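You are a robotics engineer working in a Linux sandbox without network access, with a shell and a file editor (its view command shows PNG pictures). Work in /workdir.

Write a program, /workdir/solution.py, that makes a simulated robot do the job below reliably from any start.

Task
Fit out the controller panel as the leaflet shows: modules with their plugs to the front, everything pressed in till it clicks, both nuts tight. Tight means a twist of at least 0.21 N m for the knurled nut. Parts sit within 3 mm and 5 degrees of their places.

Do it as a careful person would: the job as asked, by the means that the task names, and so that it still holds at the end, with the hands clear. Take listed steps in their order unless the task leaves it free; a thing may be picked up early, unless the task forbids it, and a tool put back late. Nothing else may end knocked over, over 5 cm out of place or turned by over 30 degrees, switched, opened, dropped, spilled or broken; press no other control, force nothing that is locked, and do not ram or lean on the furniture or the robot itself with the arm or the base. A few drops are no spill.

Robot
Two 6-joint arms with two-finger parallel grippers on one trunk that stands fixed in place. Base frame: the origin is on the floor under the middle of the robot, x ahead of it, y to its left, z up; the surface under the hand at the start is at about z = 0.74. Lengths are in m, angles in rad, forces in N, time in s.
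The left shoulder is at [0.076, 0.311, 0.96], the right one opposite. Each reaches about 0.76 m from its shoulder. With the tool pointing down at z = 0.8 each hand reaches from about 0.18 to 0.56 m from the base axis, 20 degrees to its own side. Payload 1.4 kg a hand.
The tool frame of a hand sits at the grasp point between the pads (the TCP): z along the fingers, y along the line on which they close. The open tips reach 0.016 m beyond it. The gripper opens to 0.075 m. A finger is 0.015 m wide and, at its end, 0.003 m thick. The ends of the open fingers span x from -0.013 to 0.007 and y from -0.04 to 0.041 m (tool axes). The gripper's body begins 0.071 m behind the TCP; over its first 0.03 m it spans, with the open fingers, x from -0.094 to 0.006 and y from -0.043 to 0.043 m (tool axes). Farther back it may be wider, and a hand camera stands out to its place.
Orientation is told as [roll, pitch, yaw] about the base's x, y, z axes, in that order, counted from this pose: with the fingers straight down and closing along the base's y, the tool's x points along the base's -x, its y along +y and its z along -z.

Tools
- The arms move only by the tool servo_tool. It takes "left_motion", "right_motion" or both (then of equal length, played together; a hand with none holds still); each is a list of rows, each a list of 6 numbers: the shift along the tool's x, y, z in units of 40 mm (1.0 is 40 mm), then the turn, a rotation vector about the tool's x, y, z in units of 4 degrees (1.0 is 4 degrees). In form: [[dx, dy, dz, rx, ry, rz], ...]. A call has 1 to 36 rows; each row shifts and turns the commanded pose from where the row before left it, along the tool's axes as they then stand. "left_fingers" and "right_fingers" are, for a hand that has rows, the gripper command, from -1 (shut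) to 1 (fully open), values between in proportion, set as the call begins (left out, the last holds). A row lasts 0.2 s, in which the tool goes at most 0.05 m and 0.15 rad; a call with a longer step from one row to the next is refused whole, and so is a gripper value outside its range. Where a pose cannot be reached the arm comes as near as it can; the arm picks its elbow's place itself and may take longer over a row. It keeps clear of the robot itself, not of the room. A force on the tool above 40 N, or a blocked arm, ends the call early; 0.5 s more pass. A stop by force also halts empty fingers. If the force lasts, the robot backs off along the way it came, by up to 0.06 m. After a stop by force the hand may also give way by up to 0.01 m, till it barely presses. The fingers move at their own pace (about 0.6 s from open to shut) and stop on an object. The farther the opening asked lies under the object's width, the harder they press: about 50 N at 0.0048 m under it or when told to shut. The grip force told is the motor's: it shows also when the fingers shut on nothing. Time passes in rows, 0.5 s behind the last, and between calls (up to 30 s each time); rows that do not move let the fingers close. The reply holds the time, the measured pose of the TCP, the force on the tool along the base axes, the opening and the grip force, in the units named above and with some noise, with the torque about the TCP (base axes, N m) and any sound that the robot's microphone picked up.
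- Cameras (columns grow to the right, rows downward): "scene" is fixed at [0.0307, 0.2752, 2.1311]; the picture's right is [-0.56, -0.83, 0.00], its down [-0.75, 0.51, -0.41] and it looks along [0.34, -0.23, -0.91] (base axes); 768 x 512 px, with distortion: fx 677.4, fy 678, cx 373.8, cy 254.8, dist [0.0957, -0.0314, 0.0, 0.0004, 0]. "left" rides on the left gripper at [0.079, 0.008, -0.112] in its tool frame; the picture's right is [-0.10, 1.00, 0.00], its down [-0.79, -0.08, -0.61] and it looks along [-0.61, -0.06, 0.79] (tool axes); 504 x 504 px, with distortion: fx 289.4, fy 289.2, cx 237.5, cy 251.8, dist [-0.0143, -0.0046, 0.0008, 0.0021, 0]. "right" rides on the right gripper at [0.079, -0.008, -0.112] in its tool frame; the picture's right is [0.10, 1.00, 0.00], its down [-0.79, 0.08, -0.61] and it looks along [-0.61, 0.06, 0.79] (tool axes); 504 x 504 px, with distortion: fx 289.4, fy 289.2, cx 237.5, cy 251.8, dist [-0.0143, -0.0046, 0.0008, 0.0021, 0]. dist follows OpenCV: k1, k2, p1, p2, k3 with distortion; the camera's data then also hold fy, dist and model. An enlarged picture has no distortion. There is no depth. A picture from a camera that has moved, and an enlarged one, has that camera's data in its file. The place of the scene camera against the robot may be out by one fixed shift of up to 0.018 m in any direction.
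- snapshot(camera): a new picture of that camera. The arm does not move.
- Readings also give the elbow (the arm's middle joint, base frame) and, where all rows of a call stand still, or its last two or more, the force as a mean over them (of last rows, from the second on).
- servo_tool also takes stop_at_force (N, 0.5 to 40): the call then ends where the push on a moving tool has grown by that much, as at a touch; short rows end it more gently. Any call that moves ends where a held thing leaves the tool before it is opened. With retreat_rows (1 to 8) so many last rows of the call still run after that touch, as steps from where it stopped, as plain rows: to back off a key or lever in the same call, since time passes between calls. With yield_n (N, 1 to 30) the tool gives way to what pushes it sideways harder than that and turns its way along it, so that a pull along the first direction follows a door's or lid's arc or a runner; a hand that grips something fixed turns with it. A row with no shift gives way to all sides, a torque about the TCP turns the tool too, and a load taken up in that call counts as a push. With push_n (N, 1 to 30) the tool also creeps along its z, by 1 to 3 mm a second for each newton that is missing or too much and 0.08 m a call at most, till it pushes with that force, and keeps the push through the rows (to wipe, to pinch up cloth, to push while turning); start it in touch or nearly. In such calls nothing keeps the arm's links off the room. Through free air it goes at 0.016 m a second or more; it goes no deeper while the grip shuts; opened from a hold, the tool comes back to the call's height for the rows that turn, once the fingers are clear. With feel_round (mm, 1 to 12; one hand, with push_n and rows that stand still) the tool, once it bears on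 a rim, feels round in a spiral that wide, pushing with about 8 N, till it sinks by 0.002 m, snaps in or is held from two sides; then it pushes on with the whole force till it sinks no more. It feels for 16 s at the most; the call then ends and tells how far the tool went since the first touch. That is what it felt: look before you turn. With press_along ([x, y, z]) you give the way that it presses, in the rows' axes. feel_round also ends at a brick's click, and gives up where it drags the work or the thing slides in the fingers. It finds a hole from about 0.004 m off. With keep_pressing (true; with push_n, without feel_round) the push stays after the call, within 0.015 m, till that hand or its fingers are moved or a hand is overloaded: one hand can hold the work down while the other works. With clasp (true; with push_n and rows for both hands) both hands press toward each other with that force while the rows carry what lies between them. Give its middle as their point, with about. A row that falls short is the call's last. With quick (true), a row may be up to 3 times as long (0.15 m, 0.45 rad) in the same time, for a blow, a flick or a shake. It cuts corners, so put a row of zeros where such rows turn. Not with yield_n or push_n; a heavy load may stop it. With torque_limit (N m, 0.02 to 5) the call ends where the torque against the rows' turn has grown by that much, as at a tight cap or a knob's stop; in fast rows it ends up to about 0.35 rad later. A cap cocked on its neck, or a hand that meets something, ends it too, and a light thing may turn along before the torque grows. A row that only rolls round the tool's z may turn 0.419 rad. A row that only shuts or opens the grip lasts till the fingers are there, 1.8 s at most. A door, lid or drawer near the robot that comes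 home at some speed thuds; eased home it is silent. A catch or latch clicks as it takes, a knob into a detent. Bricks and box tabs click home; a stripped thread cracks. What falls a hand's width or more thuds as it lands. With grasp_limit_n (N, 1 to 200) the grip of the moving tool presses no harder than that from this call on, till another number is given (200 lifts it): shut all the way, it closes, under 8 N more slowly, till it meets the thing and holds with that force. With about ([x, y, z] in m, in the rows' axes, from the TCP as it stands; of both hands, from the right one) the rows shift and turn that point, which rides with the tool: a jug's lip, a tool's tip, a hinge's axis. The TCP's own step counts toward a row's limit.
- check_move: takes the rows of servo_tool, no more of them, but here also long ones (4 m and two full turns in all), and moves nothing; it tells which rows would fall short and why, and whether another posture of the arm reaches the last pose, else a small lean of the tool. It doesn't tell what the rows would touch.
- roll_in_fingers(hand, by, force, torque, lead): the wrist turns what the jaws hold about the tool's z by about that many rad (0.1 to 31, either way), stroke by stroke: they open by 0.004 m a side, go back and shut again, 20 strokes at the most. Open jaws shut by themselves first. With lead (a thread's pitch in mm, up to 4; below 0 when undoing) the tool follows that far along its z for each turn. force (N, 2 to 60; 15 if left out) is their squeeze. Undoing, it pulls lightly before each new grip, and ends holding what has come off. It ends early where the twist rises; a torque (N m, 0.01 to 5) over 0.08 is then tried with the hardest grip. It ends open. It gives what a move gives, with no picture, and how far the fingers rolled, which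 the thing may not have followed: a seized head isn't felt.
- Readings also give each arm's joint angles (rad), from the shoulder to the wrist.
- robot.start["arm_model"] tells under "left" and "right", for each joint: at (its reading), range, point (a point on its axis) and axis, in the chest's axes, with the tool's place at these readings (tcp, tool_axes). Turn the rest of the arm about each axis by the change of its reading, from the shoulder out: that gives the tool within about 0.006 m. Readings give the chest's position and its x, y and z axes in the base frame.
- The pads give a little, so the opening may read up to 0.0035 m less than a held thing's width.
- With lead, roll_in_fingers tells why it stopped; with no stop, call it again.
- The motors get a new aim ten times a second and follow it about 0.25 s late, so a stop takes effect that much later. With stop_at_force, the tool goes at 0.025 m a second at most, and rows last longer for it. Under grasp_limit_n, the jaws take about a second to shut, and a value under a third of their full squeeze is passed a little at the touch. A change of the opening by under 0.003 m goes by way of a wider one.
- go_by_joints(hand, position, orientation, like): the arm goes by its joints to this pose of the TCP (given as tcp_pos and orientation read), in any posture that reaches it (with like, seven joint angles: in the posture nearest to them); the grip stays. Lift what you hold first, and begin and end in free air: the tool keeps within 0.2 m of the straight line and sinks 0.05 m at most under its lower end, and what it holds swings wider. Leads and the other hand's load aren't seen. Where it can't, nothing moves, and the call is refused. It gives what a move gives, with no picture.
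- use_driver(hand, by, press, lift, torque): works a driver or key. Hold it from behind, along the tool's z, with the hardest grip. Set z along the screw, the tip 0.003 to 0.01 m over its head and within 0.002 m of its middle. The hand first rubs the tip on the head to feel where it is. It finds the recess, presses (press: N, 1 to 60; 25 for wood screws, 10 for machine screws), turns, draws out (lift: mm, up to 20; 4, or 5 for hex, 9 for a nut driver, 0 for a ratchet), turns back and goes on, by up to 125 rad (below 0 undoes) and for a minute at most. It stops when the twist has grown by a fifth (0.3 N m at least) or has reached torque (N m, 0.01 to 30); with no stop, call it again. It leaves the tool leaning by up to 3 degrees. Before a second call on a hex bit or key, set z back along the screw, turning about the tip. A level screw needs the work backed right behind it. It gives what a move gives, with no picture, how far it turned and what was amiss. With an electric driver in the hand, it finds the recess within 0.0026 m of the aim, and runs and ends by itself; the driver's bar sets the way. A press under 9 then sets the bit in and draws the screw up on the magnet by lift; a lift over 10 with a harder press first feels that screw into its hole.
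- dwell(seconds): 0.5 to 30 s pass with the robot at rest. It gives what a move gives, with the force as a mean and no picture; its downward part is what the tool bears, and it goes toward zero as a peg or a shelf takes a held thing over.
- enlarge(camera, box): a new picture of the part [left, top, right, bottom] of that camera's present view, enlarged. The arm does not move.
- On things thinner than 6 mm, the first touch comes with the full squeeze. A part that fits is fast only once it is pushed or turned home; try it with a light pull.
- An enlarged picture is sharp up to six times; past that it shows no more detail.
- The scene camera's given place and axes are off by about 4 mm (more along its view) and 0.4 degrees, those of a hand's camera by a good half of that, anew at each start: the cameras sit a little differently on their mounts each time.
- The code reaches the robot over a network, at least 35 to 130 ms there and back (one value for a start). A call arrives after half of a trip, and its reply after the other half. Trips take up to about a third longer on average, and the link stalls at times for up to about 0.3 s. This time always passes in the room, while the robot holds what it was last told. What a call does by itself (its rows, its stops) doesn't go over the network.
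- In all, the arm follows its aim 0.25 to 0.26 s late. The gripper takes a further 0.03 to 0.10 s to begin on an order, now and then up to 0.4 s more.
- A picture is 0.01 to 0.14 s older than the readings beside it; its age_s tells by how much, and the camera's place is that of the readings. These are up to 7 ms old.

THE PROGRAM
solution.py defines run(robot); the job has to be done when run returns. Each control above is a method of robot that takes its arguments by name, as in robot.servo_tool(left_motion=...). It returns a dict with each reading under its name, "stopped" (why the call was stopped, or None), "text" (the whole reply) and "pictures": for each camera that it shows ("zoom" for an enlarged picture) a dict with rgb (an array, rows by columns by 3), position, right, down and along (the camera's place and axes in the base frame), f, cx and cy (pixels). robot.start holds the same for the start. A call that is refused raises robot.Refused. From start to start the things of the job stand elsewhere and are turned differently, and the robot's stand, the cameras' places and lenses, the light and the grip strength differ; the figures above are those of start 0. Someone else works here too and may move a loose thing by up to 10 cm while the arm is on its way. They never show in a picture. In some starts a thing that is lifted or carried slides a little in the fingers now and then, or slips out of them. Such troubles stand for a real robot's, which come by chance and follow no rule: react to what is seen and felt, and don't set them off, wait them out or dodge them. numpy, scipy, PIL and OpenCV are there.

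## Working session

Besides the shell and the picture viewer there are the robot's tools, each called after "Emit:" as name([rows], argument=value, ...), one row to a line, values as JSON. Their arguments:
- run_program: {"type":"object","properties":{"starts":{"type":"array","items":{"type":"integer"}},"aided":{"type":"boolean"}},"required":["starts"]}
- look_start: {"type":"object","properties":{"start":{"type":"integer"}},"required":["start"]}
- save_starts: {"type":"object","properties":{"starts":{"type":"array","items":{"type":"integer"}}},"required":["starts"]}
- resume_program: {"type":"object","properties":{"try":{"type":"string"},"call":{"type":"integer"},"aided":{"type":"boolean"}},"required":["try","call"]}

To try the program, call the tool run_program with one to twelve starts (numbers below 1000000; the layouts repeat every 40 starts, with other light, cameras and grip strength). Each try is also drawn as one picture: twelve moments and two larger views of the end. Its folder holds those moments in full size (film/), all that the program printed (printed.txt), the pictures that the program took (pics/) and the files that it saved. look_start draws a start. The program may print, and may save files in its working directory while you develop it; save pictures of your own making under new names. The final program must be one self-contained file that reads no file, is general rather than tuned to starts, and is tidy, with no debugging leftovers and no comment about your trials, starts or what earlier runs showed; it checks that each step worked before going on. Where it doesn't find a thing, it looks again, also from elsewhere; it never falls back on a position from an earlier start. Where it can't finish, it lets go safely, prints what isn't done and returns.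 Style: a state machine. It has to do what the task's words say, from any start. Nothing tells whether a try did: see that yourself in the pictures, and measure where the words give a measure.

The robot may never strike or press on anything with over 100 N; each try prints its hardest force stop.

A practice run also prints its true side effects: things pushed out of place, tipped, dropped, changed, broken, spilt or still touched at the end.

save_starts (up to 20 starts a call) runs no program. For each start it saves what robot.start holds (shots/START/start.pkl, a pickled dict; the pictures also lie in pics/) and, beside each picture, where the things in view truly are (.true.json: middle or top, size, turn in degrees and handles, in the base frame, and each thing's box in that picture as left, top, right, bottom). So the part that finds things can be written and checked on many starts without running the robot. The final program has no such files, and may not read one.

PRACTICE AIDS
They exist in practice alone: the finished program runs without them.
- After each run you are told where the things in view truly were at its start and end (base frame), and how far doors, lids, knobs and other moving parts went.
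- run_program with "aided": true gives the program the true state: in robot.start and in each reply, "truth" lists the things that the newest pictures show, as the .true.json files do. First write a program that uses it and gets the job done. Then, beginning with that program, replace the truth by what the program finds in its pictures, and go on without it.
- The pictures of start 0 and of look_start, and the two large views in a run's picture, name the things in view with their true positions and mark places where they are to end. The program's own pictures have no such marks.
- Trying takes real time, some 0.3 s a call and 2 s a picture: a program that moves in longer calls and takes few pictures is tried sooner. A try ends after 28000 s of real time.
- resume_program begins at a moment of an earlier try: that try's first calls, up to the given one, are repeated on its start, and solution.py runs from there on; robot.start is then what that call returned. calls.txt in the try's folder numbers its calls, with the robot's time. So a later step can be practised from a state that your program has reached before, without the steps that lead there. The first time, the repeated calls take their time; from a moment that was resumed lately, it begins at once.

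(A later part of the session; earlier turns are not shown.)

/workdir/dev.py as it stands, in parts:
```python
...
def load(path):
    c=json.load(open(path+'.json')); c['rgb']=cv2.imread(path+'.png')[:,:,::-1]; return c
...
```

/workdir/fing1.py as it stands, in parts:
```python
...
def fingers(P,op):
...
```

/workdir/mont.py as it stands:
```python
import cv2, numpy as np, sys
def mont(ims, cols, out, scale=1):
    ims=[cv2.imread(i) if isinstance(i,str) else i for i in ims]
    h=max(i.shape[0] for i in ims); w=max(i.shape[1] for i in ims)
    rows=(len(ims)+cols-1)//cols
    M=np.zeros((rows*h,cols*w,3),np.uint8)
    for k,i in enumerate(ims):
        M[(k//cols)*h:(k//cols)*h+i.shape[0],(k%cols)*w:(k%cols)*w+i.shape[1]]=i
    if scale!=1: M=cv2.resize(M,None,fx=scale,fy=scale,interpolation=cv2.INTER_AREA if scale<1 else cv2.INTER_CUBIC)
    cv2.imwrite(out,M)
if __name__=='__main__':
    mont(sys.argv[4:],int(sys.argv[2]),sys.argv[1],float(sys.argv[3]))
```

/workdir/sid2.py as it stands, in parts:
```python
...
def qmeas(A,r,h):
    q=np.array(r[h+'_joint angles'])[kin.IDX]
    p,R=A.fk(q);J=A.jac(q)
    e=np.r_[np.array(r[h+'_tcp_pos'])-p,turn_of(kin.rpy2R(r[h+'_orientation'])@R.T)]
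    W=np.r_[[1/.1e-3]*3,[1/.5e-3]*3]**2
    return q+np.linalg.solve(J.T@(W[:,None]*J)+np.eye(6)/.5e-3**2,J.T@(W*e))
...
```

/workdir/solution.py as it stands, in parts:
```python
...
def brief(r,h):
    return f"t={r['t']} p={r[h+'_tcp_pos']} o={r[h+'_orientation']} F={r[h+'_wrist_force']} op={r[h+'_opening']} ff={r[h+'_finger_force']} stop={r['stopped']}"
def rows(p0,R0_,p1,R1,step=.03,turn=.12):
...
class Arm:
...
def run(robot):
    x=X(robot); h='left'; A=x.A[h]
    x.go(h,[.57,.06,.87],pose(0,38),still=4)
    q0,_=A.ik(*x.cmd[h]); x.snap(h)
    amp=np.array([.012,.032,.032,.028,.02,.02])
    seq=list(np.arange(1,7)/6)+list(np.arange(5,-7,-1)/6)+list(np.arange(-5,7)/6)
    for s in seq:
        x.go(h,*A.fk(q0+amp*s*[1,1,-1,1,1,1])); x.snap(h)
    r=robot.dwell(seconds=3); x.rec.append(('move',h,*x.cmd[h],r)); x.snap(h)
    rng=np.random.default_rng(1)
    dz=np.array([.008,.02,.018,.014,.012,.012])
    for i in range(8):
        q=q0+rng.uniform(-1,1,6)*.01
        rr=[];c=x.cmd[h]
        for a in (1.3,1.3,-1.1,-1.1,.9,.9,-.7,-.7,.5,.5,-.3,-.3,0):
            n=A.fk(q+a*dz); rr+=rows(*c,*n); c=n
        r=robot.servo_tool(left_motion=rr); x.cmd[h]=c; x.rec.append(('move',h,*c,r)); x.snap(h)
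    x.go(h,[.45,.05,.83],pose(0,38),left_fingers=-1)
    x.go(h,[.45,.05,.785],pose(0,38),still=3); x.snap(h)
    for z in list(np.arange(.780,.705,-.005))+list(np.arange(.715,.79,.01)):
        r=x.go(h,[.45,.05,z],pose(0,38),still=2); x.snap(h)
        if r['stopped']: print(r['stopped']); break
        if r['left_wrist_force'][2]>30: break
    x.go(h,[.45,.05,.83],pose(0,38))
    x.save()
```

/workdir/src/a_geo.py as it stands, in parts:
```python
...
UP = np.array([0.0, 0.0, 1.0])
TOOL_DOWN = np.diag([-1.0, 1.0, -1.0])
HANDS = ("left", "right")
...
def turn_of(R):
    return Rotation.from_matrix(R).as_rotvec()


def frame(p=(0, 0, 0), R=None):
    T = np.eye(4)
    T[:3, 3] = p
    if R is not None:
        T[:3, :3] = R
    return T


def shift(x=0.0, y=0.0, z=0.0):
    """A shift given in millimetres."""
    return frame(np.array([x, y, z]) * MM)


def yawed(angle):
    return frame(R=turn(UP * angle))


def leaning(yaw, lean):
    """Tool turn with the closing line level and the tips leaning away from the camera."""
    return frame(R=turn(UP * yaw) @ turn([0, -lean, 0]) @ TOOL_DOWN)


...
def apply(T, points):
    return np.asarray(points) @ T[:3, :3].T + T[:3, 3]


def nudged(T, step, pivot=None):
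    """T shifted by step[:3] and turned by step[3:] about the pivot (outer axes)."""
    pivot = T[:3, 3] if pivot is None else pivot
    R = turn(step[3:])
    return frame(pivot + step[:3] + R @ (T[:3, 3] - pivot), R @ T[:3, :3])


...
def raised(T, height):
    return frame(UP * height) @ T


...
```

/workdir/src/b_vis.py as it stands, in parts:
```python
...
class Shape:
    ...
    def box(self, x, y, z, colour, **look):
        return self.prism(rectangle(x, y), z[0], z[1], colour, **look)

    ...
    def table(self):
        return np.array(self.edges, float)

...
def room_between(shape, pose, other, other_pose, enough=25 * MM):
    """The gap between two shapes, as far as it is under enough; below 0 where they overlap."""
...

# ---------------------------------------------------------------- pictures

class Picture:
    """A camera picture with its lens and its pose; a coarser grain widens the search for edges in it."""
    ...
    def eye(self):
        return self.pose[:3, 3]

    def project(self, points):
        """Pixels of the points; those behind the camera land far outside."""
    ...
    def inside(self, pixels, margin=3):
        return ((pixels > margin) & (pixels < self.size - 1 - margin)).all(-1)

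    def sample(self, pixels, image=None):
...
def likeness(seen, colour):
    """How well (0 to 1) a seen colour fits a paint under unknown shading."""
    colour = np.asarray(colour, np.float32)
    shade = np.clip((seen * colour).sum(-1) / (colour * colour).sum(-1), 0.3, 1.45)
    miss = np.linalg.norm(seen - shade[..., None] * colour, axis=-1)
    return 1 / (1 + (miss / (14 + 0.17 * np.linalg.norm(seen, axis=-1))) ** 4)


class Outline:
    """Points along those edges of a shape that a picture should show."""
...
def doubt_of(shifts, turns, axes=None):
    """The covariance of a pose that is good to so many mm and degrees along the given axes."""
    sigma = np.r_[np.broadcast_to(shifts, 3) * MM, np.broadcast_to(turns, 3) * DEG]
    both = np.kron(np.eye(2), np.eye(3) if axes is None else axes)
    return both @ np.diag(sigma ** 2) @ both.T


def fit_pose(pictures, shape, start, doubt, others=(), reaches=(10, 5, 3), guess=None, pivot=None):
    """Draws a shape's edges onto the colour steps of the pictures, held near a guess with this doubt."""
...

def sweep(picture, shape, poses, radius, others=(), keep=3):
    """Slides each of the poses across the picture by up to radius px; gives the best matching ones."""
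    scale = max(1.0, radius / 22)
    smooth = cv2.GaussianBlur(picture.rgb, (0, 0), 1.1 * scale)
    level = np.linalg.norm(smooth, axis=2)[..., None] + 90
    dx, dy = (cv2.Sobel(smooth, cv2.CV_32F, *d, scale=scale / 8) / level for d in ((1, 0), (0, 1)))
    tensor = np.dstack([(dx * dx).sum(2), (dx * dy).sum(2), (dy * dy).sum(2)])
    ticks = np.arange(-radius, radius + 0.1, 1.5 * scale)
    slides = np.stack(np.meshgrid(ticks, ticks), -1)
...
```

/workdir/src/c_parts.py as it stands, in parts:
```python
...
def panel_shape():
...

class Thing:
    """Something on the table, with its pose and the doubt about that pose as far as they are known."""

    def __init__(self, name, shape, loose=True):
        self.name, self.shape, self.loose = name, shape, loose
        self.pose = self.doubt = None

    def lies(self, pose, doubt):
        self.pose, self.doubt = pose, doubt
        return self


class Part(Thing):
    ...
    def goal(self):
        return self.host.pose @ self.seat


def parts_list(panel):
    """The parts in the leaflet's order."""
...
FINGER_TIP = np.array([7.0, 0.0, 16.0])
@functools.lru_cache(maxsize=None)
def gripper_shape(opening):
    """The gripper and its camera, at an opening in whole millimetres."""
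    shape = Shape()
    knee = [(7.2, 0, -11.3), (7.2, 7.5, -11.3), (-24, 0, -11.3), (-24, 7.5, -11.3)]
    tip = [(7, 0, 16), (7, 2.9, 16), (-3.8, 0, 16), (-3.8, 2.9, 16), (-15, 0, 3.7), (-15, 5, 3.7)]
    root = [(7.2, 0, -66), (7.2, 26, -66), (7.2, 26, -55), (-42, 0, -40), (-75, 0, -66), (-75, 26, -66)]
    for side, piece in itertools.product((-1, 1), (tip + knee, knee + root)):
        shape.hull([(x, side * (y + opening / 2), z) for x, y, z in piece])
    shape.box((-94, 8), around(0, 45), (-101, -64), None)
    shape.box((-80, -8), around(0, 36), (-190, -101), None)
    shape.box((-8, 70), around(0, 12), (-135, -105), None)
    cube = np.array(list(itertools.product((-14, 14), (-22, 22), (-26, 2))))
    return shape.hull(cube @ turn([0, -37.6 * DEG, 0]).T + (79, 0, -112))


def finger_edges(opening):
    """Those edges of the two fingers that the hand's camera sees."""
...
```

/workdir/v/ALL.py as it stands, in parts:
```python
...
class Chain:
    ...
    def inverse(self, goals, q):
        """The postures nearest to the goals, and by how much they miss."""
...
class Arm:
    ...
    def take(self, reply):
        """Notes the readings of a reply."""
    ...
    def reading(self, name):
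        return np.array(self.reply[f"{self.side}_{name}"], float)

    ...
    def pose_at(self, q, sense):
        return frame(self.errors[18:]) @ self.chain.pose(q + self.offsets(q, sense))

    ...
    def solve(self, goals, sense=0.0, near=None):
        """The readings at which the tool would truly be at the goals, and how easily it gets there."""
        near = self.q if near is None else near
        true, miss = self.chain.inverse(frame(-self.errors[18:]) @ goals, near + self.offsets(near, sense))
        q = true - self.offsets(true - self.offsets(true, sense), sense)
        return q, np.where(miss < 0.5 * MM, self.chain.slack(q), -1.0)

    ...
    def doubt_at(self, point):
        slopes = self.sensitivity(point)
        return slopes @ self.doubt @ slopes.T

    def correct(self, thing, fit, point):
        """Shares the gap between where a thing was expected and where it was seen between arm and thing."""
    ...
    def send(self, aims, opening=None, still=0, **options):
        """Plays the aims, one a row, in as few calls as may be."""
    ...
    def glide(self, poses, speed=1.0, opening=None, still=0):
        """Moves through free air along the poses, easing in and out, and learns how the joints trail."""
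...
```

```bash
cd /workdir; python - <<'E'
s=open('src/b_vis.py').read()
a=s.index('def sweep(')
s=s[:a]+'''def sweep(picture, shape, guesses, doubt, pivot, others=(), keep=3):
    """Slides the guesses across the picture as far as the doubt allows; gives the poses that match best."""
    tried = []
    for guess in guesses:
        outline = Outline(picture, shape, guess, others, limit=200)
        if len(outline) < 12:
            continue
        root = np.linalg.cholesky(doubt)
        points = apply(guess, outline.points)
        moves = np.array([picture.project(apply(nudged(np.eye(4), 0.1 * step, pivot), points)) - outline.pixels
                          for step in root.T]) / 0.1
        drift = moves.mean(1)
        _, sizes, ways = np.linalg.svd((moves - drift[:, None]).reshape(6, -1).T, full_matrices=False)
        radius = np.clip(3 * np.linalg.norm(drift, 2), 5, 70)
        count = min(3, int(sizes[0] / np.sqrt(len(points)) / max(1.5, radius / 15)))
        for share in np.linspace(-2, 2, 2 * count + 1) if count else [0]:
            step = root @ (share * (ways[0] - np.linalg.pinv(drift.T) @ drift.T @ ways[0]))
            tried.append((nudged(guess, step, pivot), root @ np.linalg.pinv(drift.T), radius))
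    if not tried:
        return []
    radius = max(entry[2] for entry in tried)
    scale = max(1.0, radius / 22)
    smooth = cv2.GaussianBlur(picture.rgb, (0, 0), 1.1 * scale)
    level = np.linalg.norm(smooth, axis=2)[..., None] + 90
    dx, dy = (cv2.Sobel(smooth, cv2.CV_32F, *d, scale=scale / 8) / level for d in ((1, 0), (0, 1)))
    tensor = np.dstack([(dx * dx).sum(2), (dx * dy).sum(2), (dy * dy).sum(2)])
    ticks = np.arange(-radius, radius + 0.1, 1.5 * scale)
    slides = np.stack(np.meshgrid(ticks, ticks), -1)
    paints, found = {}, []
    for pose, follow, _ in tried:
        outline = Outline(picture, shape, pose, others, limit=200)
        if len(outline) < 12:
            continue
        spots = outline.pixels + slides[:, :, None, :]
        nx, ny = outline.normal.T
        t = picture.sample(spots, tensor)
        across = t[..., 0] * nx * nx + 2 * t[..., 1] * nx * ny + t[..., 2] * ny * ny
        vote = np.maximum(3 * across - 2 * (t[..., 0] + t[..., 2]), 0)
        vote = np.sqrt(vote / (vote + 0.035 ** 2)) * picture.inside(spots, 0)
        for colour in np.unique(outline.colour, axis=0):
            if tuple(colour) not in paints:
                paints[tuple(colour)] = likeness(smooth, colour).astype(np.float32)
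            own = (outline.colour == colour).all(1)
            inner = spots[:, :, own] - outline.normal[own] * (1.5 + 1.5 * scale)
            vote[:, :, own] *= picture.sample(inner, paints[tuple(colour)])
        score = (vote * outline.trust).sum(2) / (outline.trust.sum() + 8)
        for row, column in np.argwhere((score == ndimage.maximum_filter(score, 7)) & (score > 0.6 * score.max())):
            found.append((score[row, column], nudged(pose, follow @ slides[row, column], pivot)))
    return [pose for _, pose in sorted(found, key=lambda entry: -entry[0])[:keep]]


def find_pose(pictures, shape, guess, doubt, pivot, others=(), good=0.8):
    """Fits a shape at the guess and, unless that is plainly right, wherever else the doubt lets it be."""
    best = fit_pose(pictures, shape, guess, doubt, others, pivot=pivot)
    if best.score < good:
        for start in sweep(pictures[0], shape, [guess], doubt, pivot, others):
            fit = fit_pose(pictures, shape, start, doubt, others, (12, 7, 4, 3), guess, pivot)
            best = fit if fit.score > best.score else best
    return best
'''
open('src/b_vis.py','w').write(s)
E
cat > src/e_hand.py <<'E'


# ---------------------------------------------------------------- the hands

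CLEAR_Z = TABLE_Z + 0.105
SEEN = 0.55


class Hand(Arm):
    """An arm with its gripper and its camera, among the things on the table."""

    def __init__(self, robot, side, things):
        super().__init__(robot, side)
        self.things = things
        self.way = 1 if side == "left" else -1
        self.lens = Picture(robot.start["pictures"][side])
        self.mount = inv(self.chain.pose(self.q)) @ self.lens.pose
        self.load = self.hold = None

    # ------------------------------------------------------------ seeing

    def picture(self, points=None, margin=22):
        """A picture from the hand's camera: the whole view, or enlarged around the points."""
        if points is None:
            reply = self.robot.snapshot(camera=self.side)
            self.take(reply)
            return Picture(reply["pictures"][self.side], self.pose @ self.mount)
        self.lens.pose = self.pose @ self.mount
        pixels = self.lens.project(points)
        low, high = pixels.min(0) - margin, pixels.max(0) + margin
        side = np.clip((high - low).max(), 110, self.lens.size.min())
        corner = np.clip((low + high - side) / 2, 0, self.lens.size - side)
        reply = self.robot.enlarge(camera=self.side, box=[int(v) for v in np.r_[corner, corner + side]])
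        self.take(reply)
        return Picture(reply["pictures"]["zoom"], self.pose @ self.mount, np.sqrt(self.lens.size.min() / side))

    def calibrate(self):
        """Finds how the camera truly sits on the hand from its view of the fingers."""
        doubt = doubt_of(2.5, 0.25)
        for opening in (FULL_OPENING, 30):
            self.grip(opening)
            edges = finger_edges(self.opening * MM)
            picture = self.picture(apply(self.pose, edges.table[:, :3]), 10)
            picture.pose = self.mount
            fit = find_pose([picture], edges, np.eye(4), doubt, picture.eye, good=1)
            if fit.score > SEEN:
                self.mount, doubt = inv(fit.pose) @ self.mount, fit.doubt + doubt_of(0.2, 0.02)

    def in_front(self, thing):
        """What may hide a part of the thing from the camera."""
        pose = self.pose
        others = [(gripper_shape(round(self.opening), False), pose, 0.6 * MM)]
        for other in self.things:
            if other is self.load and other is not thing:
                others.append((other.shape, pose @ self.hold, 0.8 * MM))
            elif other is not thing and other.pose is not None:
                others.append((other.shape, other.pose, min(3 * MM, np.sqrt(other.doubt[0, 0])) - 0.2 * MM))
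        return others

    def sight(self, thing, pictures, point=None):
        """Looks for a thing near its known pose and learns from it where the thing and the hand are."""
        point = thing.pose[:3, 3] if point is None else point
        for picture in pictures:
            picture.pose = self.pose @ self.mount
        doubt = self.doubt_at(point) + thing.doubt
        fit = find_pose(pictures, thing.shape, thing.pose, doubt, point, self.in_front(thing))
        if fit.score < SEEN:
            return False
        self.correct(thing, fit, point)
        return True

    def sight_load(self, pictures, doubt):
        """Finds how the load lies in the fingers."""
        pose = self.pose
        for picture in pictures:
            picture.pose = pose @ self.mount
        fit = find_pose(pictures, self.load.shape, pose @ self.hold, doubt, pose[:3, 3], self.in_front(self.load))
        if fit.score < SEEN:
            return False
        self.hold = inv(pose) @ fit.pose
        return True

    # ------------------------------------------------------------ moving

    def grip(self, opening, **options):
        self.send(self.aim, opening, still=1, **options)

    def bodies(self, opening, hold=None):
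        """The shapes that move with the tool, each with its pose in the tool's frame."""
        return [(gripper_shape(round(opening)), np.eye(4))] + ([(self.load.shape, self.hold)] if self.load else [])

    def room(self, pose, opening, ignore=(), enough=25 * MM):
        """How much room the gripper would have at this pose."""
        shape = gripper_shape(round(opening))
        least = apply(pose, shape.corners)[:, 2].min() - TABLE_Z + 6 * MM
        for thing in self.things:
            if thing.pose is not None and thing not in ignore:
                least = min(least, room_between(shape, pose, thing.shape, thing.pose, enough))
        return least

    def aloft(self, pose):
        """The pose, raised as far as needed for the gripper and its load to pass over all parts."""
        lowest = min(apply(pose @ T, shape.corners)[:, 2].min() for shape, T in self.bodies(self.opening))
        return raised(pose, max(0.0, CLEAR_Z - lowest))

    def travel(self, goal, opening=None):
        """Goes up, across and down to the goal."""
        first, last = self.aloft(self.pose), self.aloft(goal)
        ends, _ = self.solve(np.array([first, last]))
        across = [self.aloft(self.pose_at(q, self.sense)) for q in np.linspace(*ends, 6)[1:-1]]
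        self.glide([first] + across + [last, goal], opening=opening)

    def park(self):
        self.travel(frame((0.2, 0.42 * self.way, 0.9)) @ leaning(0.9 * self.way, -10 * DEG))
E
python - <<'E'
s=open('/workdir/src/c_parts.py').read()
s=s.replace('def gripper_shape(opening):\n    """The gripper and its camera, at an opening in whole millimetres."""','def gripper_shape(opening, camera=True):\n    """The gripper, with or without its camera, at an opening in whole millimetres."""')
s=s.replace('''    shape.box((-8, 70)''','''    if not camera:
        return shape
    shape.box((-8, 70)''')
s=s.replace('''class Thing:''','''def grip_on(kind, lean, ahead, depth):
    """The tool's pose in an upright part's frame, with the fingertips so many mm under its top."""
    turned = leaning(0, lean)
    return shift(ahead, 0, kind.size[2] - depth) @ shift(*-apply(turned, FINGER_TIP)) @ turned


class Thing:''')
open('/workdir/src/c_parts.py','w').write(s)
E
cat > devtail.py <<'E'


# ======== development instrumentation (not part of the final program)
import pickle as _pickle, time as _time, traceback as _tb
_LOG = open('log.txt', 'w'); _REC = []; _N = [0]; _T = [0.0]; _LOOKS = []
np.set_printoptions(precision=1, suppress=True, linewidth=220)
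def log(*a):
    print(f'[{_N[0]} {_T[0]:.0f}s]', *a, file=_LOG, flush=True)
def md(v): return np.r_[v[:3] * 1e3, v[3:] / DEG]
def pr(T): return np.r_[T[:3, 3] * 1e3, turn_of(T[:3, :3]) / DEG]
_STD = ('t:', 'left_', 'right_', 'chest ', 'left joints', 'right joints')
class Spy:
    def __init__(s, robot): s._r = robot; s.start = robot.start; s.Refused = robot.Refused
    def __getattr__(s, name):
        def call(**k):
            r = getattr(s._r, name)(**k); _N[0] += 1; _T[0] = r.get('t', _T[0])
            for shot in r.get('pictures', {}).values(): shot['call'] = _N[0]
            _REC.append((name, k, {a: b if a != 'pictures' else {c: {e: f for e, f in d.items() if e != 'rgb'} for c, d in b.items()} for a, b in r.items()}))
            extra = [l for l in r['text'].split('\n') if l and not l.startswith(_STD)]
            if (extra and name not in ('snapshot', 'enlarge')) or r['stopped']: log('   >>', name, r['stopped'], ' | '.join(extra)[:400])
            return r
        return call
_pinit = Picture.__init__
def _pi(self, shot, *a, **k):
    _pinit(self, shot, *a, **k); self.call = shot.get('call', 0)
Picture.__init__ = _pi
_find = find_pose
def find_pose(pictures, shape, guess, doubt, pivot, others=(), **k):
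    t = _time.process_time(); f = _find(pictures, shape, guess, doubt, pivot, others, **k)
    name = next((th.name for th in _THINGS if th.shape is shape), '?')
    own = apply(inv(guess), pivot)
    log(f'   fit#{len(_LOOKS)} {name} {f.score:.2f}/{f.count} d', md(np.r_[apply(f.pose, own) - pivot, gap(guess, f.pose)[3:]]), 'prior', md(np.sqrt(np.diag(doubt))), 'post', md(np.sqrt(np.diag(f.doubt))) if f.doubt is not None else None, f'{_time.process_time() - t:.1f}s')
    _LOOKS.append(dict(name=name, pics=[(p.call, p.pose.copy(), p.grain) for p in pictures], shape=(shape.solids, shape.edges), guess=guess, doubt=doubt, pivot=pivot, pose=f.pose, score=f.score, post=f.doubt, others=[(o.solids, T, s) for o, T, s in others]))
    return f
_correct = Arm.correct; _FIX = []
def _co(self, thing, fit, point):
    _FIX.append(dict(side=self.side, name=thing.name, q=self.q.copy(), sense=self.sense.copy(), seen=inv(self.pose) @ fit.pose, pose=thing.pose.copy(), post=fit.doubt, point=point, call=_N[0], aim=self.aim.copy()))
    return _correct(self, thing, fit, point)
Arm.correct = _co
_THINGS = []
_hinit = Hand.__init__
def _hi(self, robot, side, things):
    global _THINGS
    _THINGS = things; _hinit(self, robot, side, things)
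Hand.__init__ = _hi
_run = run
def run(robot):
    try: _run(Spy(robot))
    except Exception: log(_tb.format_exc()); print(_tb.format_exc()[-600:])
    finally: _pickle.dump(dict(start={a: b for a, b in robot.start.items() if a != 'pictures'}, rec=_REC, looks=_LOOKS, fix=_FIX), open('rec.pkl', 'wb'))
E
cat > build.py <<'E'
import sys,glob
src=''.join(open(f).read() for f in sorted(glob.glob('/workdir/src/[a-y]_*.py')))
for extra in sys.argv[1:]: src+='\n\n'+open(extra).read()
compile(src,'solution.py','exec');open('/workdir/solution.py','w').write(src);print(len(src.split('\n')),'lines')
E
cat > xcommon.py <<'E'
def from_truth(robot):
    panel = Thing('panel', panel_shape(), False).lies(frame([.574, .027, .74]), doubt_of(.15, .07))
    parts = parts_list(panel)
    T = robot.start['truth']; T = T['things'] if isinstance(T, dict) else T
    def P(t, z=.74): return frame([*t['centre'][:2], z]) @ yawed((t['yaw'] + 90) * DEG)
    D = doubt_of((2.5, 2.5, .3), (.3, .3, 3))
    for p, n in zip(parts, ('power', 'processor', 'safety', 'input', 'output')):
        for t in T:
            if t['name'].startswith(n): p.lies(P(t), D)
    for p in parts[5:10]: p.lies(frame([.48, dict(red=.249, white=.287, blue=.325, grey=.363, yellow=.401)[p.colour], .743]), D)
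    R = [t for t in T if 'relay' in t['name']]
    if len(R) == 4:
        for p, i in zip(parts[10:14], (0, 1, 3, 2)): p.lies(P(R[i]), D)
    for p in parts[14:17]: p.lies(frame([.565, dict(red=-.187, yellow=-.225, green=-.263)[p.colour], .743]), D)
    things = [panel] + parts
    return panel, parts, things
def tiles(robot):
    p = Picture(robot.snapshot(camera='scene')['pictures']['scene'])
    px = p.project(np.array([[x, y, .76] for x in (.3, .85) for y in (-.5, .5)]))
    lo, hi = np.clip(px.min(0), 0, p.size), np.clip(px.max(0), 0, p.size)
    w = 768 * p.focal[0] / np.linalg.norm(p.eye - [.57, 0, .74]) / 1300
    n = np.ceil((hi - lo) / [w * .85, w * .8 / 1.5]).astype(int)
    for x in np.linspace(lo[0], hi[0] - w, n[0]):
        for y in np.linspace(lo[1], hi[1] - w / 1.5, n[1]):
            robot.enlarge(camera='scene', box=[int(x), int(y), int(x + w), int(y + w / 1.5)])
def setup(robot, sides=HANDS, scene=False):
    panel, parts, things = from_truth(robot)
    H = {s: Hand(robot, s, things) for s in HANDS}
    for h in H.values(): h.park()
    if scene: tiles(robot)
    for s in sides:
        h = H[s]; m = h.mount; h.calibrate(); log(s, 'mount', md(gap(m, h.mount)))
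        for x, y, z, l in ((.47, .1 * h.way + .03, .93, 10), (.55, .03 * h.way + .03, .88, 35)):
            h.travel(frame([x, y, z]) @ leaning(0, l * DEG), 75); h.send(h.aim, still=3)
            h.sight(panel, [h.picture()])
        log(s, 'errors', h.errors * 1e3, 'lag', h.lag.T * 1e3)
        if len(sides) > 1: h.park()
    return panel, parts, H
def body(part, pose): return apply(pose, part.shape.corners)
def pick(h, part, lean, ahead, depth):
    G = grip_on(part.kind, lean * DEG, ahead, depth); w = part.kind.size[1]
    h.travel(raised(part.pose @ G, (depth + 22) * MM), w + 14); h.send(h.aim, still=2)
    if not h.sight(part, [h.picture()]): log('not seen', part.name); return False
    h.glide([raised(part.pose @ G, (depth + 3) * MM)], .5); h.sight(part, [h.picture(body(part, part.pose))])
    log('above: miss', md(gap(raised(part.pose @ G, (depth + 3) * MM), h.pose)))
    h.glide([part.pose @ G], .2); log('at grip: miss', md(gap(part.pose @ G, h.pose)))
    h.load, h.hold = part, inv(h.pose) @ part.pose; part.pose = None
    h.grip(0); h.send(h.aim, still=2); log('gripped', h.opening, h.reading('finger_force'))
    h.glide([raised(h.pose, 45 * MM)], .5); log('lifted', h.opening, h.reading('wrist_force'))
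    ok = h.sight_load([h.picture(body(part, h.pose @ h.hold))], doubt_of(2, 2))
    log('hold vs plan', md(gap(inv(h.hold), G)))
    return ok
def check(h, part, tag, load=True):
    pts = np.vstack([body(part, h.pose @ h.hold if load else part.pose), body(part, part.goal)])
    pics = [h.picture(pts, 40)]
    before = md(gap(part.goal, h.pose @ h.hold)) if load else None
    h.sight(part.host if not part.host.loose else part.host.host, pics, part.goal[:3, 3])
    if part.host.loose: h.sight(part.host, pics)
    if load: h.sight_load(pics, doubt_of(1, 1))
    else: h.sight(part, pics)
    log(tag, 'part-goal read', before, 'seen', md(gap(part.goal, h.pose @ h.hold if load else part.pose)), 'F', h.reading('wrist_force'), 'op', h.opening)
def hover(h, part, off=(0, 0)):
    f = part.kind.foot
    h.travel(raised(part.goal, (f + 25) * MM) @ inv(h.hold)); h.send(h.aim, still=2)
    h.sight(part.host if not part.host.loose else part.host.host, [h.picture()], part.goal[:3, 3])
    h.glide([raised(part.goal, (f + 14) * MM) @ inv(h.hold)], .3); check(h, part, 'hover14')
    h.glide([shift(*off) @ raised(part.goal, (f + 4) * MM) @ inv(h.hold)], .2); check(h, part, 'hover4')
E
cat > x1.py <<'E'
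def feel(h, part, push):
    down = h.chain.pose(h.aim)[:3, :3].T @ -UP
    h.glide([raised(h.pose, -4 * MM)], .2); check(h, part, 'touch')
    r = h.robot.servo_tool(**{h.side + '_motion': [[0] * 6] * 3}, push_n=push, feel_round=3, press_along=[float(v) for v in down])
    h.take(r); h.aim = h.q + h.lag[:, 0]; check(h, part, 'felt')
def leave(h, part):
    part.lies(h.pose @ h.hold, doubt_of(1, 1)); h.load = None
    h.grip(part.kind.size[1] + 3); h.glide([raised(h.pose, 30 * MM)], .4); check(h, part, 'left', False)
def run(robot):
    panel, parts, H = setup(robot, scene=True)
    L, R = H['left'], H['right']
    for h, part, lean, ahead, depth in ((R, parts[14], 25, 0, 14), (R, parts[12], 40, 0, 13), (L, parts[0], 40, 0, 9), (L, parts[5], 40, 0, 11)):
        log('=====', part.name)
        if not pick(h, part, lean, ahead, depth): continue
        hover(h, part); feel(h, part, 20); leave(h, part)
        if part is parts[12]: h.park()
    L.park()
E
python build.py xcommon.py x1.py devtail.py
cat > fake.py <<'E'
"""A crude stand-in robot (no physics, start pictures only) to catch programming errors before a real try."""
import pickle,json,sys,os,numpy as np,copy
os.makedirs('/tmp/fake',exist_ok=True)
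d=pickle.load(open('/workdir/shots/0/start.pkl','rb'));d['truth']=json.load(open('/workdir/shots/0/pics/000_scene.true.json'))['things']
g={};exec(compile(open('/workdir/solution.py').read().replace("open('log.txt'","open('/tmp/fake/log.txt'"),'solution.py','exec'),g);os.chdir('/tmp/fake')
from scipy.spatial.transform import Rotation as Rot
class Robot:
    class Refused(Exception): pass
    def __init__(s):
        s.start=d;s.r={k:v for k,v in d.items()};s.A={h:g['Arm'](s,h) for h in ('left','right')};s.T={h:a.chain.pose(a.q) for h,a in s.A.items()}
    def reply(s,p={}):
        s.r['pictures']=p;s.r['text']='';return dict(s.r)
    def servo_tool(s,**k):
        for h,a in s.A.items():
            rows=k.get(h+'_motion',[]);assert len(rows)<=36
            for r in rows:
                r=np.array(r);assert np.linalg.norm(r[:3])*.04<=.05 and np.linalg.norm(r[3:])*4*np.pi/180<=.15
                s.T[h]=s.T[h]@g['frame'](r[:3]*.04,g['turn'](r[3:]*4*np.pi/180));s.r['t']+=.2
            a.q,m=a.chain.inverse(s.T[h],a.q)
            if m>1e-3: print('unreachable',h,m)
            s.r[h+'_tcp_pos']=s.T[h][:3,3];s.r[h+'_orientation']=Rot.from_matrix(s.T[h][:3,:3]@g['TOOL_DOWN']).as_euler('xyz');s.r[h+'_joint angles']=np.insert(a.q,2,0)
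            if h+'_fingers' in k: s.r[h+'_opening']=.0375*(k[h+'_fingers']+1)
        s.r['t']+=.6
        return s.reply()
    def snapshot(s,camera): return s.reply({camera:dict(d['pictures'][camera])})
    def enlarge(s,camera,box): return s.reply({'zoom':dict(d['pictures'][camera])})
g['SEEN']=-1
_f=g['_find']
def ff(pictures,shape,guess,doubt,pivot,others=(),**k):
    if len(sys.argv)>1:_f(pictures,shape,guess,doubt,pivot,others,**k)
    return g['Fit'](guess,1,100,doubt*.1)
g['_find']=ff
g['run'](Robot());print(os.popen('tail -3 /tmp/fake/log.txt').read())
E
time python fake.py 1
```

```text
1089 lines
[134 131s]    fit#67 grey module 1.00/100 d [0. 0. 0. 0. 0. 0.] prior [0.4 0.4 0.4 0.1 0.1 0.1] post [0.1 0.1 0.1 0.  0.  0. ] 0.1s
[134 131s]    fit#68 grey plug 1.00/100 d [0. 0. 0. 0. 0. 0.] prior [1. 1. 1. 1. 1. 1.] post [0.3 0.3 0.3 0.3 0.3 0.3] 0.1s
[134 131s] left part-goal read None seen [-0.2 -0.   6.   0.   0.   0. ] F [ 0.1 -0.3 -0.3] op 21.0

real	0m15.277s
user	0m15.297s
sys	0m0.184s
```

Emit:
run_program(starts=[0,3,5], aided=true)

```text
start 0: the program ran to its end; ended at 9 s after 17 calls; force stops 0; side effects: none; picture: runs/007_start0/film.png
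truly, at the start (base frame, m): hold-down bar middle [0.667, -0.255, 0.754], turned -88.0 degrees; power module middle [0.552, 0.254, 0.772], turned -73.0 degrees; processor module middle [0.749, 0.301, 0.772], turned -110.0 degrees; safety module middle [0.672, 0.421, 0.772], turned -97.0 degrees; input module middle [0.653, 0.296, 0.772], turned -75.0 degrees; output module middle [0.612, 0.355, 0.772], turned -103.0 degrees; terminal plug middle [0.48, 0.363, 0.754], turned -90.0 degrees; terminal plug middle [0.48, 0.287, 0.754], turned -90.0 degrees; terminal plug middle [0.48, 0.401, 0.754], turned -90.0 degrees; terminal plug middle [0.48, 0.325, 0.754], turned -90.0 degrees; terminal plug middle [0.48, 0.249, 0.754], turned -90.0 degrees; plug-in relay middle [0.459, -0.154, 0.76], turned -67.0 degrees; plug-in relay middle [0.382, -0.127, 0.76], turned -108.0 degrees; plug-in relay middle [0.455, -0.246, 0.76], turned -84.0 degrees; plug-in relay middle [0.4, -0.228, 0.76], turned -112.0 degrees; blade fuse middle [0.565, -0.225, 0.759], turned -90.0 degrees
truly, at the end (base frame, m): hold-down bar middle [0.667, -0.255, 0.754], turned -88.0 degrees; power module middle [0.552, 0.254, 0.772], turned -73.0 degrees; processor module middle [0.749, 0.301, 0.772], turned -110.0 degrees; safety module middle [0.672, 0.421, 0.772], turned -97.0 degrees; input module middle [0.653, 0.296, 0.772], turned -75.0 degrees; output module middle [0.612, 0.355, 0.772], turned -103.0 degrees; terminal plug middle [0.48, 0.363, 0.754], turned -90.0 degrees; terminal plug middle [0.48, 0.287, 0.754], turned -90.0 degrees; terminal plug middle [0.48, 0.401, 0.754], turned -90.0 degrees; terminal plug middle [0.48, 0.325, 0.754], turned -90.0 degrees; terminal plug middle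 [0.48, 0.249, 0.754], turned -90.0 degrees; plug-in relay middle [0.459, -0.154, 0.76], turned -67.0 degrees; plug-in relay middle [0.382, -0.127, 0.76], turned -108.0 degrees; plug-in relay middle [0.455, -0.246, 0.76], turned -84.0 degrees; plug-in relay middle [0.4, -0.228, 0.76], turned -112.0 degrees; blade fuse middle [0.565, -0.225, 0.759], turned -90.0 degrees
          ~~~~~~~~~~~^^
  File "solution.py", line 877, in calibrate
    picture = self.picture(apply(self.pose, edges.table[:, :3]), 10)
  File "solution.py", line 868, in picture
    self.take(reply)
    ~~~~~~~~~^^^^^^^
  File "solution.py", line 706, in take
    turned = Rotation.from_euler("xyz", self.reading("orientation")).as_matrix()
                                        ~~~~~~~~~~~~^^^^^^^^^^^^^^^
  File "solution.py", line 713, in reading
    return np.array(self.reply[f"{self.side}_{name}"], float)
                    ~~~~~~~~~~^^^^^^^^^^^^^^^^^^^^^^^
KeyError: 'left_orientation'

start 3: the program ran to its end; ended at 7 s after 11 calls; force stops 0; side effects: none; picture: runs/007_start3/film.png
truly, at the start (base frame, m): hold-down bar middle [0.678, -0.272, 0.754], turned -79.0 degrees; power module middle [0.587, 0.26, 0.772], turned -81.0 degrees; processor module middle [0.763, 0.285, 0.772], turned -108.0 degrees; safety module middle [0.645, 0.348, 0.772], turned -90.0 degrees; input module middle [0.679, 0.294, 0.772], turned -73.0 degrees; output module middle [0.558, 0.344, 0.772], turned -89.0 degrees; terminal plug middle [0.48, 0.363, 0.754], turned -90.0 degrees; terminal plug middle [0.48, 0.287, 0.754], turned -90.0 degrees; terminal plug middle [0.48, 0.401, 0.754], turned -90.0 degrees; terminal plug middle [0.48, 0.325, 0.754], turned -90.0 degrees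; terminal plug middle [0.48, 0.249, 0.754], turned -90.0 degrees; plug-in relay middle [0.447, -0.119, 0.76], turned -132.0 degrees; plug-in relay middle [0.414, -0.23, 0.76], turned -100.0 degrees; plug-in relay middle [0.493, -0.257, 0.76], turned -119.0 degrees; plug-in relay middle [0.491, -0.367, 0.76], turned -49.0 degrees; blade fuse middle [0.565, -0.225, 0.759], turned -90.0 degrees
truly, at the end (base frame, m): hold-down bar middle [0.678, -0.272, 0.754], turned -79.0 degrees; power module middle [0.587, 0.26, 0.772], turned -81.0 degrees; processor module middle [0.763, 0.285, 0.772], turned -108.0 degrees; safety module middle [0.645, 0.348, 0.772], turned -90.0 degrees; input module middle [0.679, 0.294, 0.772], turned -73.0 degrees; output module middle [0.558, 0.344, 0.772], turned -89.0 degrees; terminal plug middle [0.48, 0.363, 0.754], turned -90.0 degrees; terminal plug middle [0.48, 0.287, 0.754], turned -90.0 degrees; terminal plug middle [0.48, 0.401, 0.754], turned -90.0 degrees; terminal plug middle [0.48, 0.325, 0.754], turned -90.0 degrees; terminal plug middle [0.48, 0.249, 0.754], turned -90.0 degrees; plug-in relay middle [0.447, -0.119, 0.76], turned -132.0 degrees; plug-in relay middle [0.414, -0.23, 0.76], turned -100.0 degrees; plug-in relay middle [0.493, -0.257, 0.76], turned -119.0 degrees; plug-in relay middle [0.491, -0.367, 0.76], turned -49.0 degrees; blade fuse middle [0.565, -0.225, 0.759], turned -90.0 degrees
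          ~~~~~~~~~~~^^
  File "solution.py", line 877, in calibrate
    picture = self.picture(apply(self.pose, edges.table[:, :3]), 10)
  File "solution.py", line 868, in picture
    self.take(reply)
    ~~~~~~~~~^^^^^^^
  File "solution.py", line 706, in take
    turned = Rotation.from_euler("xyz", self.reading("orientation")).as_matrix()
                                        ~~~~~~~~~~~~^^^^^^^^^^^^^^^
  File "solution.py", line 713, in reading
    return np.array(self.reply[f"{self.side}_{name}"], float)
                    ~~~~~~~~~~^^^^^^^^^^^^^^^^^^^^^^^
KeyError: 'left_orientation'

start 5: the program ran to its end; ended at 8 s after 11 calls; force stops 0; side effects: none; picture: runs/007_start5/film.png
truly, at the start (base frame, m): hold-down bar middle [0.667, -0.255, 0.754], turned -87.0 degrees; power module middle [0.557, 0.247, 0.772], turned -106.0 degrees; processor module middle [0.659, 0.318, 0.772], turned -86.0 degrees; safety module middle [0.579, 0.42, 0.772], turned -51.0 degrees; input module middle [0.648, 0.234, 0.772], turned -93.0 degrees; output module middle [0.563, 0.31, 0.772], turned -98.0 degrees; terminal plug middle [0.48, 0.363, 0.754], turned -90.0 degrees; terminal plug middle [0.48, 0.287, 0.754], turned -90.0 degrees; terminal plug middle [0.48, 0.401, 0.754], turned -90.0 degrees; terminal plug middle [0.48, 0.325, 0.754], turned -90.0 degrees; terminal plug middle [0.48, 0.249, 0.754], turned -90.0 degrees; plug-in relay middle [0.455, -0.176, 0.76], turned -74.0 degrees; plug-in relay middle [0.418, -0.13, 0.76], turned -104.0 degrees; plug-in relay middle [0.44, -0.264, 0.76], turned -86.0 degrees; plug-in relay middle [0.393, -0.215, 0.76], turned -89.0 degrees; blade fuse middle [0.565, -0.225, 0.759], turned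 -90.0 degrees
truly, at the end (base frame, m): hold-down bar middle [0.667, -0.255, 0.754], turned -87.0 degrees; power module middle [0.557, 0.247, 0.772], turned -106.0 degrees; processor module middle [0.659, 0.318, 0.772], turned -86.0 degrees; safety module middle [0.579, 0.42, 0.772], turned -51.0 degrees; input module middle [0.648, 0.234, 0.772], turned -93.0 degrees; output module middle [0.563, 0.31, 0.772], turned -98.0 degrees; terminal plug middle [0.48, 0.363, 0.754], turned -90.0 degrees; terminal plug middle [0.48, 0.287, 0.754], turned -90.0 degrees; terminal plug middle [0.48, 0.401, 0.754], turned -90.0 degrees; terminal plug middle [0.48, 0.325, 0.754], turned -90.0 degrees; terminal plug middle [0.48, 0.249, 0.754], turned -90.0 degrees; plug-in relay middle [0.455, -0.176, 0.76], turned -74.0 degrees; plug-in relay middle [0.418, -0.13, 0.76], turned -104.0 degrees; plug-in relay middle [0.44, -0.264, 0.76], turned -86.0 degrees; plug-in relay middle [0.393, -0.215, 0.76], turned -89.0 degrees; blade fuse middle [0.565, -0.225, 0.759], turned -90.0 degrees
          ~~~~~~~~~~~^^
  File "solution.py", line 877, in calibrate
    picture = self.picture(apply(self.pose, edges.table[:, :3]), 10)
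  File "solution.py", line 868, in picture
    self.take(reply)
    ~~~~~~~~~^^^^^^^
  File "solution.py", line 706, in take
    turned = Rotation.from_euler("xyz", self.reading("orientation")).as_matrix()
                                        ~~~~~~~~~~~~^^^^^^^^^^^^^^^
  File "solution.py", line 713, in reading
    return np.array(self.reply[f"{self.side}_{name}"], float)
                    ~~~~~~~~~~^^^^^^^^^^^^^^^^^^^^^^^
KeyError: 'left_orientation'
```

```bash
cd /workdir; python - <<'E'
import pickle
R=pickle.load(open('runs/007_start0/rec.pkl','rb'))
for n,k,r in R['rec'][:5]+R['rec'][-2:]: print(n,{a:(b if len(str(b))<40 else len(b)) for a,b in k.items()},list(r)[:7],r.get('t'))
s=open('src/e_hand.py').read()
s=s.replace('''            reply = self.robot.snapshot(camera=self.side)
            self.take(reply)
            return Picture(reply["pictures"][self.side], self.pose @ self.mount)''','''            return Picture(self.robot.snapshot(camera=self.side)["pictures"][self.side], self.pose @ self.mount)''')
s=s.replace('''corner + side]])
        self.take(reply)
''','''corner + side]])
''')
open('src/e_hand.py','w').write(s)
E
python build.py xcommon.py x1.py devtail.py; ls runs/007_start*/pics | grep png | tr '\n' ' '; python mont.py v/a.png 3 .66 runs/007_start0/pics/003_scene.png runs/007_start3/pics/003_scene.png runs/007_start5/pics/003_scene.png runs/007_start0/pics/017_zoom.png runs/007_start3/pics/005_zoom.png runs/007_start5/pics/005_zoom.png
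```

```text
servo_tool {'left_motion': 11} ['stopped', 'text', 't', 'left_tcp_pos', 'left_orientation', 'left_wrist_force', 'left_wrist_torque'] 2.9
servo_tool {'right_motion': 11} ['stopped', 'text', 't', 'left_tcp_pos', 'left_orientation', 'left_wrist_force', 'left_wrist_torque'] 5.7
snapshot {'camera': 'scene'} ['stopped', 'text', 'taken', 'truth', 'pictures'] None
enlarge {'camera': 'scene', 'box': [72, 76, 336, 252]} ['stopped', 'text', '2.93 times; it has an f, cx and cy of its own', 'truth', 'pictures'] None
enlarge {'camera': 'scene', 'box': [72, 162, 336, 338]} ['stopped', 'text', '2.92 times; it has an f, cx and cy of its own', 'truth', 'pictures'] None
servo_tool {'left_motion': 2, 'left_fingers': 1.0} ['stopped', 'text', 't', 'left_tcp_pos', 'left_orientation', 'left_wrist_force', 'left_mean force'] 8.6
enlarge {'camera': 'left', 'box': [122, 119, 456, 452]} ['stopped', 'text', '1.49 times; it has an f, cx and cy of its own', 'truth', 'pictures'] None
1086 lines
000_left.png 000_right.png 000_scene.png 004_scene.png 005_zoom.png 006_zoom.png 007_zoom.png 008_zoom.png 009_zoom.png 010_zoom.png 011_zoom.png 012_zoom.png 013_zoom.png 014_zoom.png 015_zoom.png 016_zoom.png 018_zoom.png 000_left.png 000_right.png 000_scene.png 004_scene.png 005_zoom.png 006_zoom.png 007_zoom.png 008_zoom.png 009_zoom.png 010_zoom.png 012_zoom.png 000_left.png 000_right.png 000_scene.png 004_scene.png 005_zoom.png 006_zoom.png 007_zoom.png 008_zoom.png 009_zoom.png 010_zoom.png 012_zoom.png [ WARN:0@0.008] global loadsave.cpp:275 findDecoder imread_('runs/007_start0/pics/003_scene.png'): can't open/read file: check file path/integrity
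[ WARN:0@0.008] global loadsave.cpp:275 findDecoder imread_('runs/007_start3/pics/003_scene.png'): can't open/read file: check file path/integrity
[ WARN:0@0.008] global loadsave.cpp:275 findDecoder imread_('runs/007_start5/pics/003_scene.png'): can't open/read file: check file path/integrity
[ WARN:0@0.008] global loadsave.cpp:275 findDecoder imread_('runs/007_start0/pics/017_zoom.png'): can't open/read file: check file path/integrity
Traceback (most recent call last):
  File "/workdir/mont.py", line 12, in <module>
    mont(sys.argv[4:],int(sys.argv[2]),sys.argv[1],float(sys.argv[3]))
    ~~~~^^^^^^^^^^^^^^^^^^^^^^^^^^^^^^^^^^^^^^^^^^^^^^^^^^^^^^^^^^^^^^
  File "/workdir/mont.py", line 4, in mont
    h=max(i.shape[0] for i in ims); w=max(i.shape[1] for i in ims)
  File "/workdir/mont.py", line 4, in <genexpr>
    h=max(i.shape[0] for i in ims); w=max(i.shape[1] for i in ims)
          ^^^^^^^
AttributeError: 'NoneType' object has no attribute 'shape'
```

Emit:
run_program(starts=[0,5], aided=true)

```text
start 0: the program ran to its end; ended at 162 s after 113 calls; force stops 0; side effects: none; picture: runs/008_start0/film.png
truly, at the start (base frame, m): hold-down bar middle [0.667, -0.255, 0.754], turned -88.0 degrees; power module middle [0.552, 0.254, 0.772], turned -73.0 degrees; processor module middle [0.749, 0.301, 0.772], turned -110.0 degrees; safety module middle [0.672, 0.421, 0.772], turned -97.0 degrees; input module middle [0.653, 0.296, 0.772], turned -75.0 degrees; output module middle [0.612, 0.355, 0.772], turned -103.0 degrees; terminal plug middle [0.48, 0.363, 0.754], turned -90.0 degrees; terminal plug middle [0.48, 0.287, 0.754], turned -90.0 degrees; terminal plug middle [0.48, 0.401, 0.754], turned -90.0 degrees; terminal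 plug middle [0.48, 0.325, 0.754], turned -90.0 degrees; terminal plug middle [0.48, 0.249, 0.754], turned -90.0 degrees; plug-in relay middle [0.459, -0.154, 0.76], turned -67.0 degrees; plug-in relay middle [0.382, -0.127, 0.76], turned -108.0 degrees; plug-in relay middle [0.455, -0.246, 0.76], turned -84.0 degrees; plug-in relay middle [0.4, -0.228, 0.76], turned -112.0 degrees; blade fuse middle [0.565, -0.225, 0.759], turned -90.0 degrees
truly, at the end (base frame, m): hold-down bar middle [0.667, -0.255, 0.754], turned -88.0 degrees; power module middle [0.615, 0.117, 0.779], turned -90.0 degrees; processor module middle [0.749, 0.301, 0.772], turned -110.0 degrees; safety module middle [0.672, 0.421, 0.772], turned -97.0 degrees; input module middle [0.653, 0.296, 0.772], turned -75.0 degrees; output module middle [0.612, 0.355, 0.772], turned -103.0 degrees; terminal plug middle [0.626, 0.062, 0.757], turned -91.0 degrees; terminal plug middle [0.48, 0.287, 0.754], turned -90.0 degrees; terminal plug middle [0.48, 0.401, 0.754], turned -90.0 degrees; terminal plug middle [0.48, 0.325, 0.754], turned -90.0 degrees; terminal plug middle [0.48, 0.249, 0.754], turned -90.0 degrees; plug-in relay middle [0.459, -0.154, 0.76], turned -67.0 degrees; plug-in relay middle [0.382, -0.127, 0.76], turned -108.0 degrees; plug-in relay middle [0.455, -0.246, 0.76], turned -84.0 degrees; plug-in relay middle [0.341, -0.151, 0.751], turned 8.0 degrees; blade fuse middle [0.527, -0.042, 0.767], turned -90.0 degrees

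start 5: the program ran to its end; ended at 204 s after 129 calls; force stops 0; side effects: none; picture: runs/008_start5/film.png
truly, at the start (base frame, m): hold-down bar middle [0.667, -0.255, 0.754], turned -87.0 degrees; power module middle [0.557, 0.247, 0.772], turned -106.0 degrees; processor module middle [0.659, 0.318, 0.772], turned -86.0 degrees; safety module middle [0.579, 0.42, 0.772], turned -51.0 degrees; input module middle [0.648, 0.234, 0.772], turned -93.0 degrees; output module middle [0.563, 0.31, 0.772], turned -98.0 degrees; terminal plug middle [0.48, 0.363, 0.754], turned -90.0 degrees; terminal plug middle [0.48, 0.287, 0.754], turned -90.0 degrees; terminal plug middle [0.48, 0.401, 0.754], turned -90.0 degrees; terminal plug middle [0.48, 0.325, 0.754], turned -90.0 degrees; terminal plug middle [0.48, 0.249, 0.754], turned -90.0 degrees; plug-in relay middle [0.455, -0.176, 0.76], turned -74.0 degrees; plug-in relay middle [0.418, -0.13, 0.76], turned -104.0 degrees; plug-in relay middle [0.44, -0.264, 0.76], turned -86.0 degrees; plug-in relay middle [0.393, -0.215, 0.76], turned -89.0 degrees; blade fuse middle [0.565, -0.225, 0.759], turned -90.0 degrees
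truly, at the end (base frame, m): hold-down bar middle [0.667, -0.255, 0.754], turned -87.0 degrees; power module middle [0.609, 0.114, 0.779], turned -90.0 degrees; processor module middle [0.659, 0.318, 0.772], turned -86.0 degrees; safety module middle [0.579, 0.42, 0.772], turned -51.0 degrees; input module middle [0.648, 0.234, 0.772], turned -93.0 degrees; output module middle [0.563, 0.31, 0.772], turned -98.0 degrees; terminal plug middle [0.564, 0.205, 0.749], turned -113.0 degrees; terminal plug middle [0.48, 0.287, 0.754], turned -90.0 degrees; terminal plug middle [0.48, 0.401, 0.754], turned -90.0 degrees; terminal plug middle [0.48, 0.325, 0.754], turned -90.0 degrees; terminal plug middle [0.48, 0.249, 0.754], turned -90.0 degrees; plug-in relay middle [0.455, -0.176, 0.76], turned -74.0 degrees; plug-in relay middle [0.418, -0.13, 0.76], turned -104.0 degrees; plug-in relay middle [0.44, -0.264, 0.76], turned -86.0 degrees; plug-in relay middle [0.524, 0.059, 0.779], turned -90.0 degrees; blade fuse middle [0.527, -0.042, 0.767], turned -90.0 degrees
```

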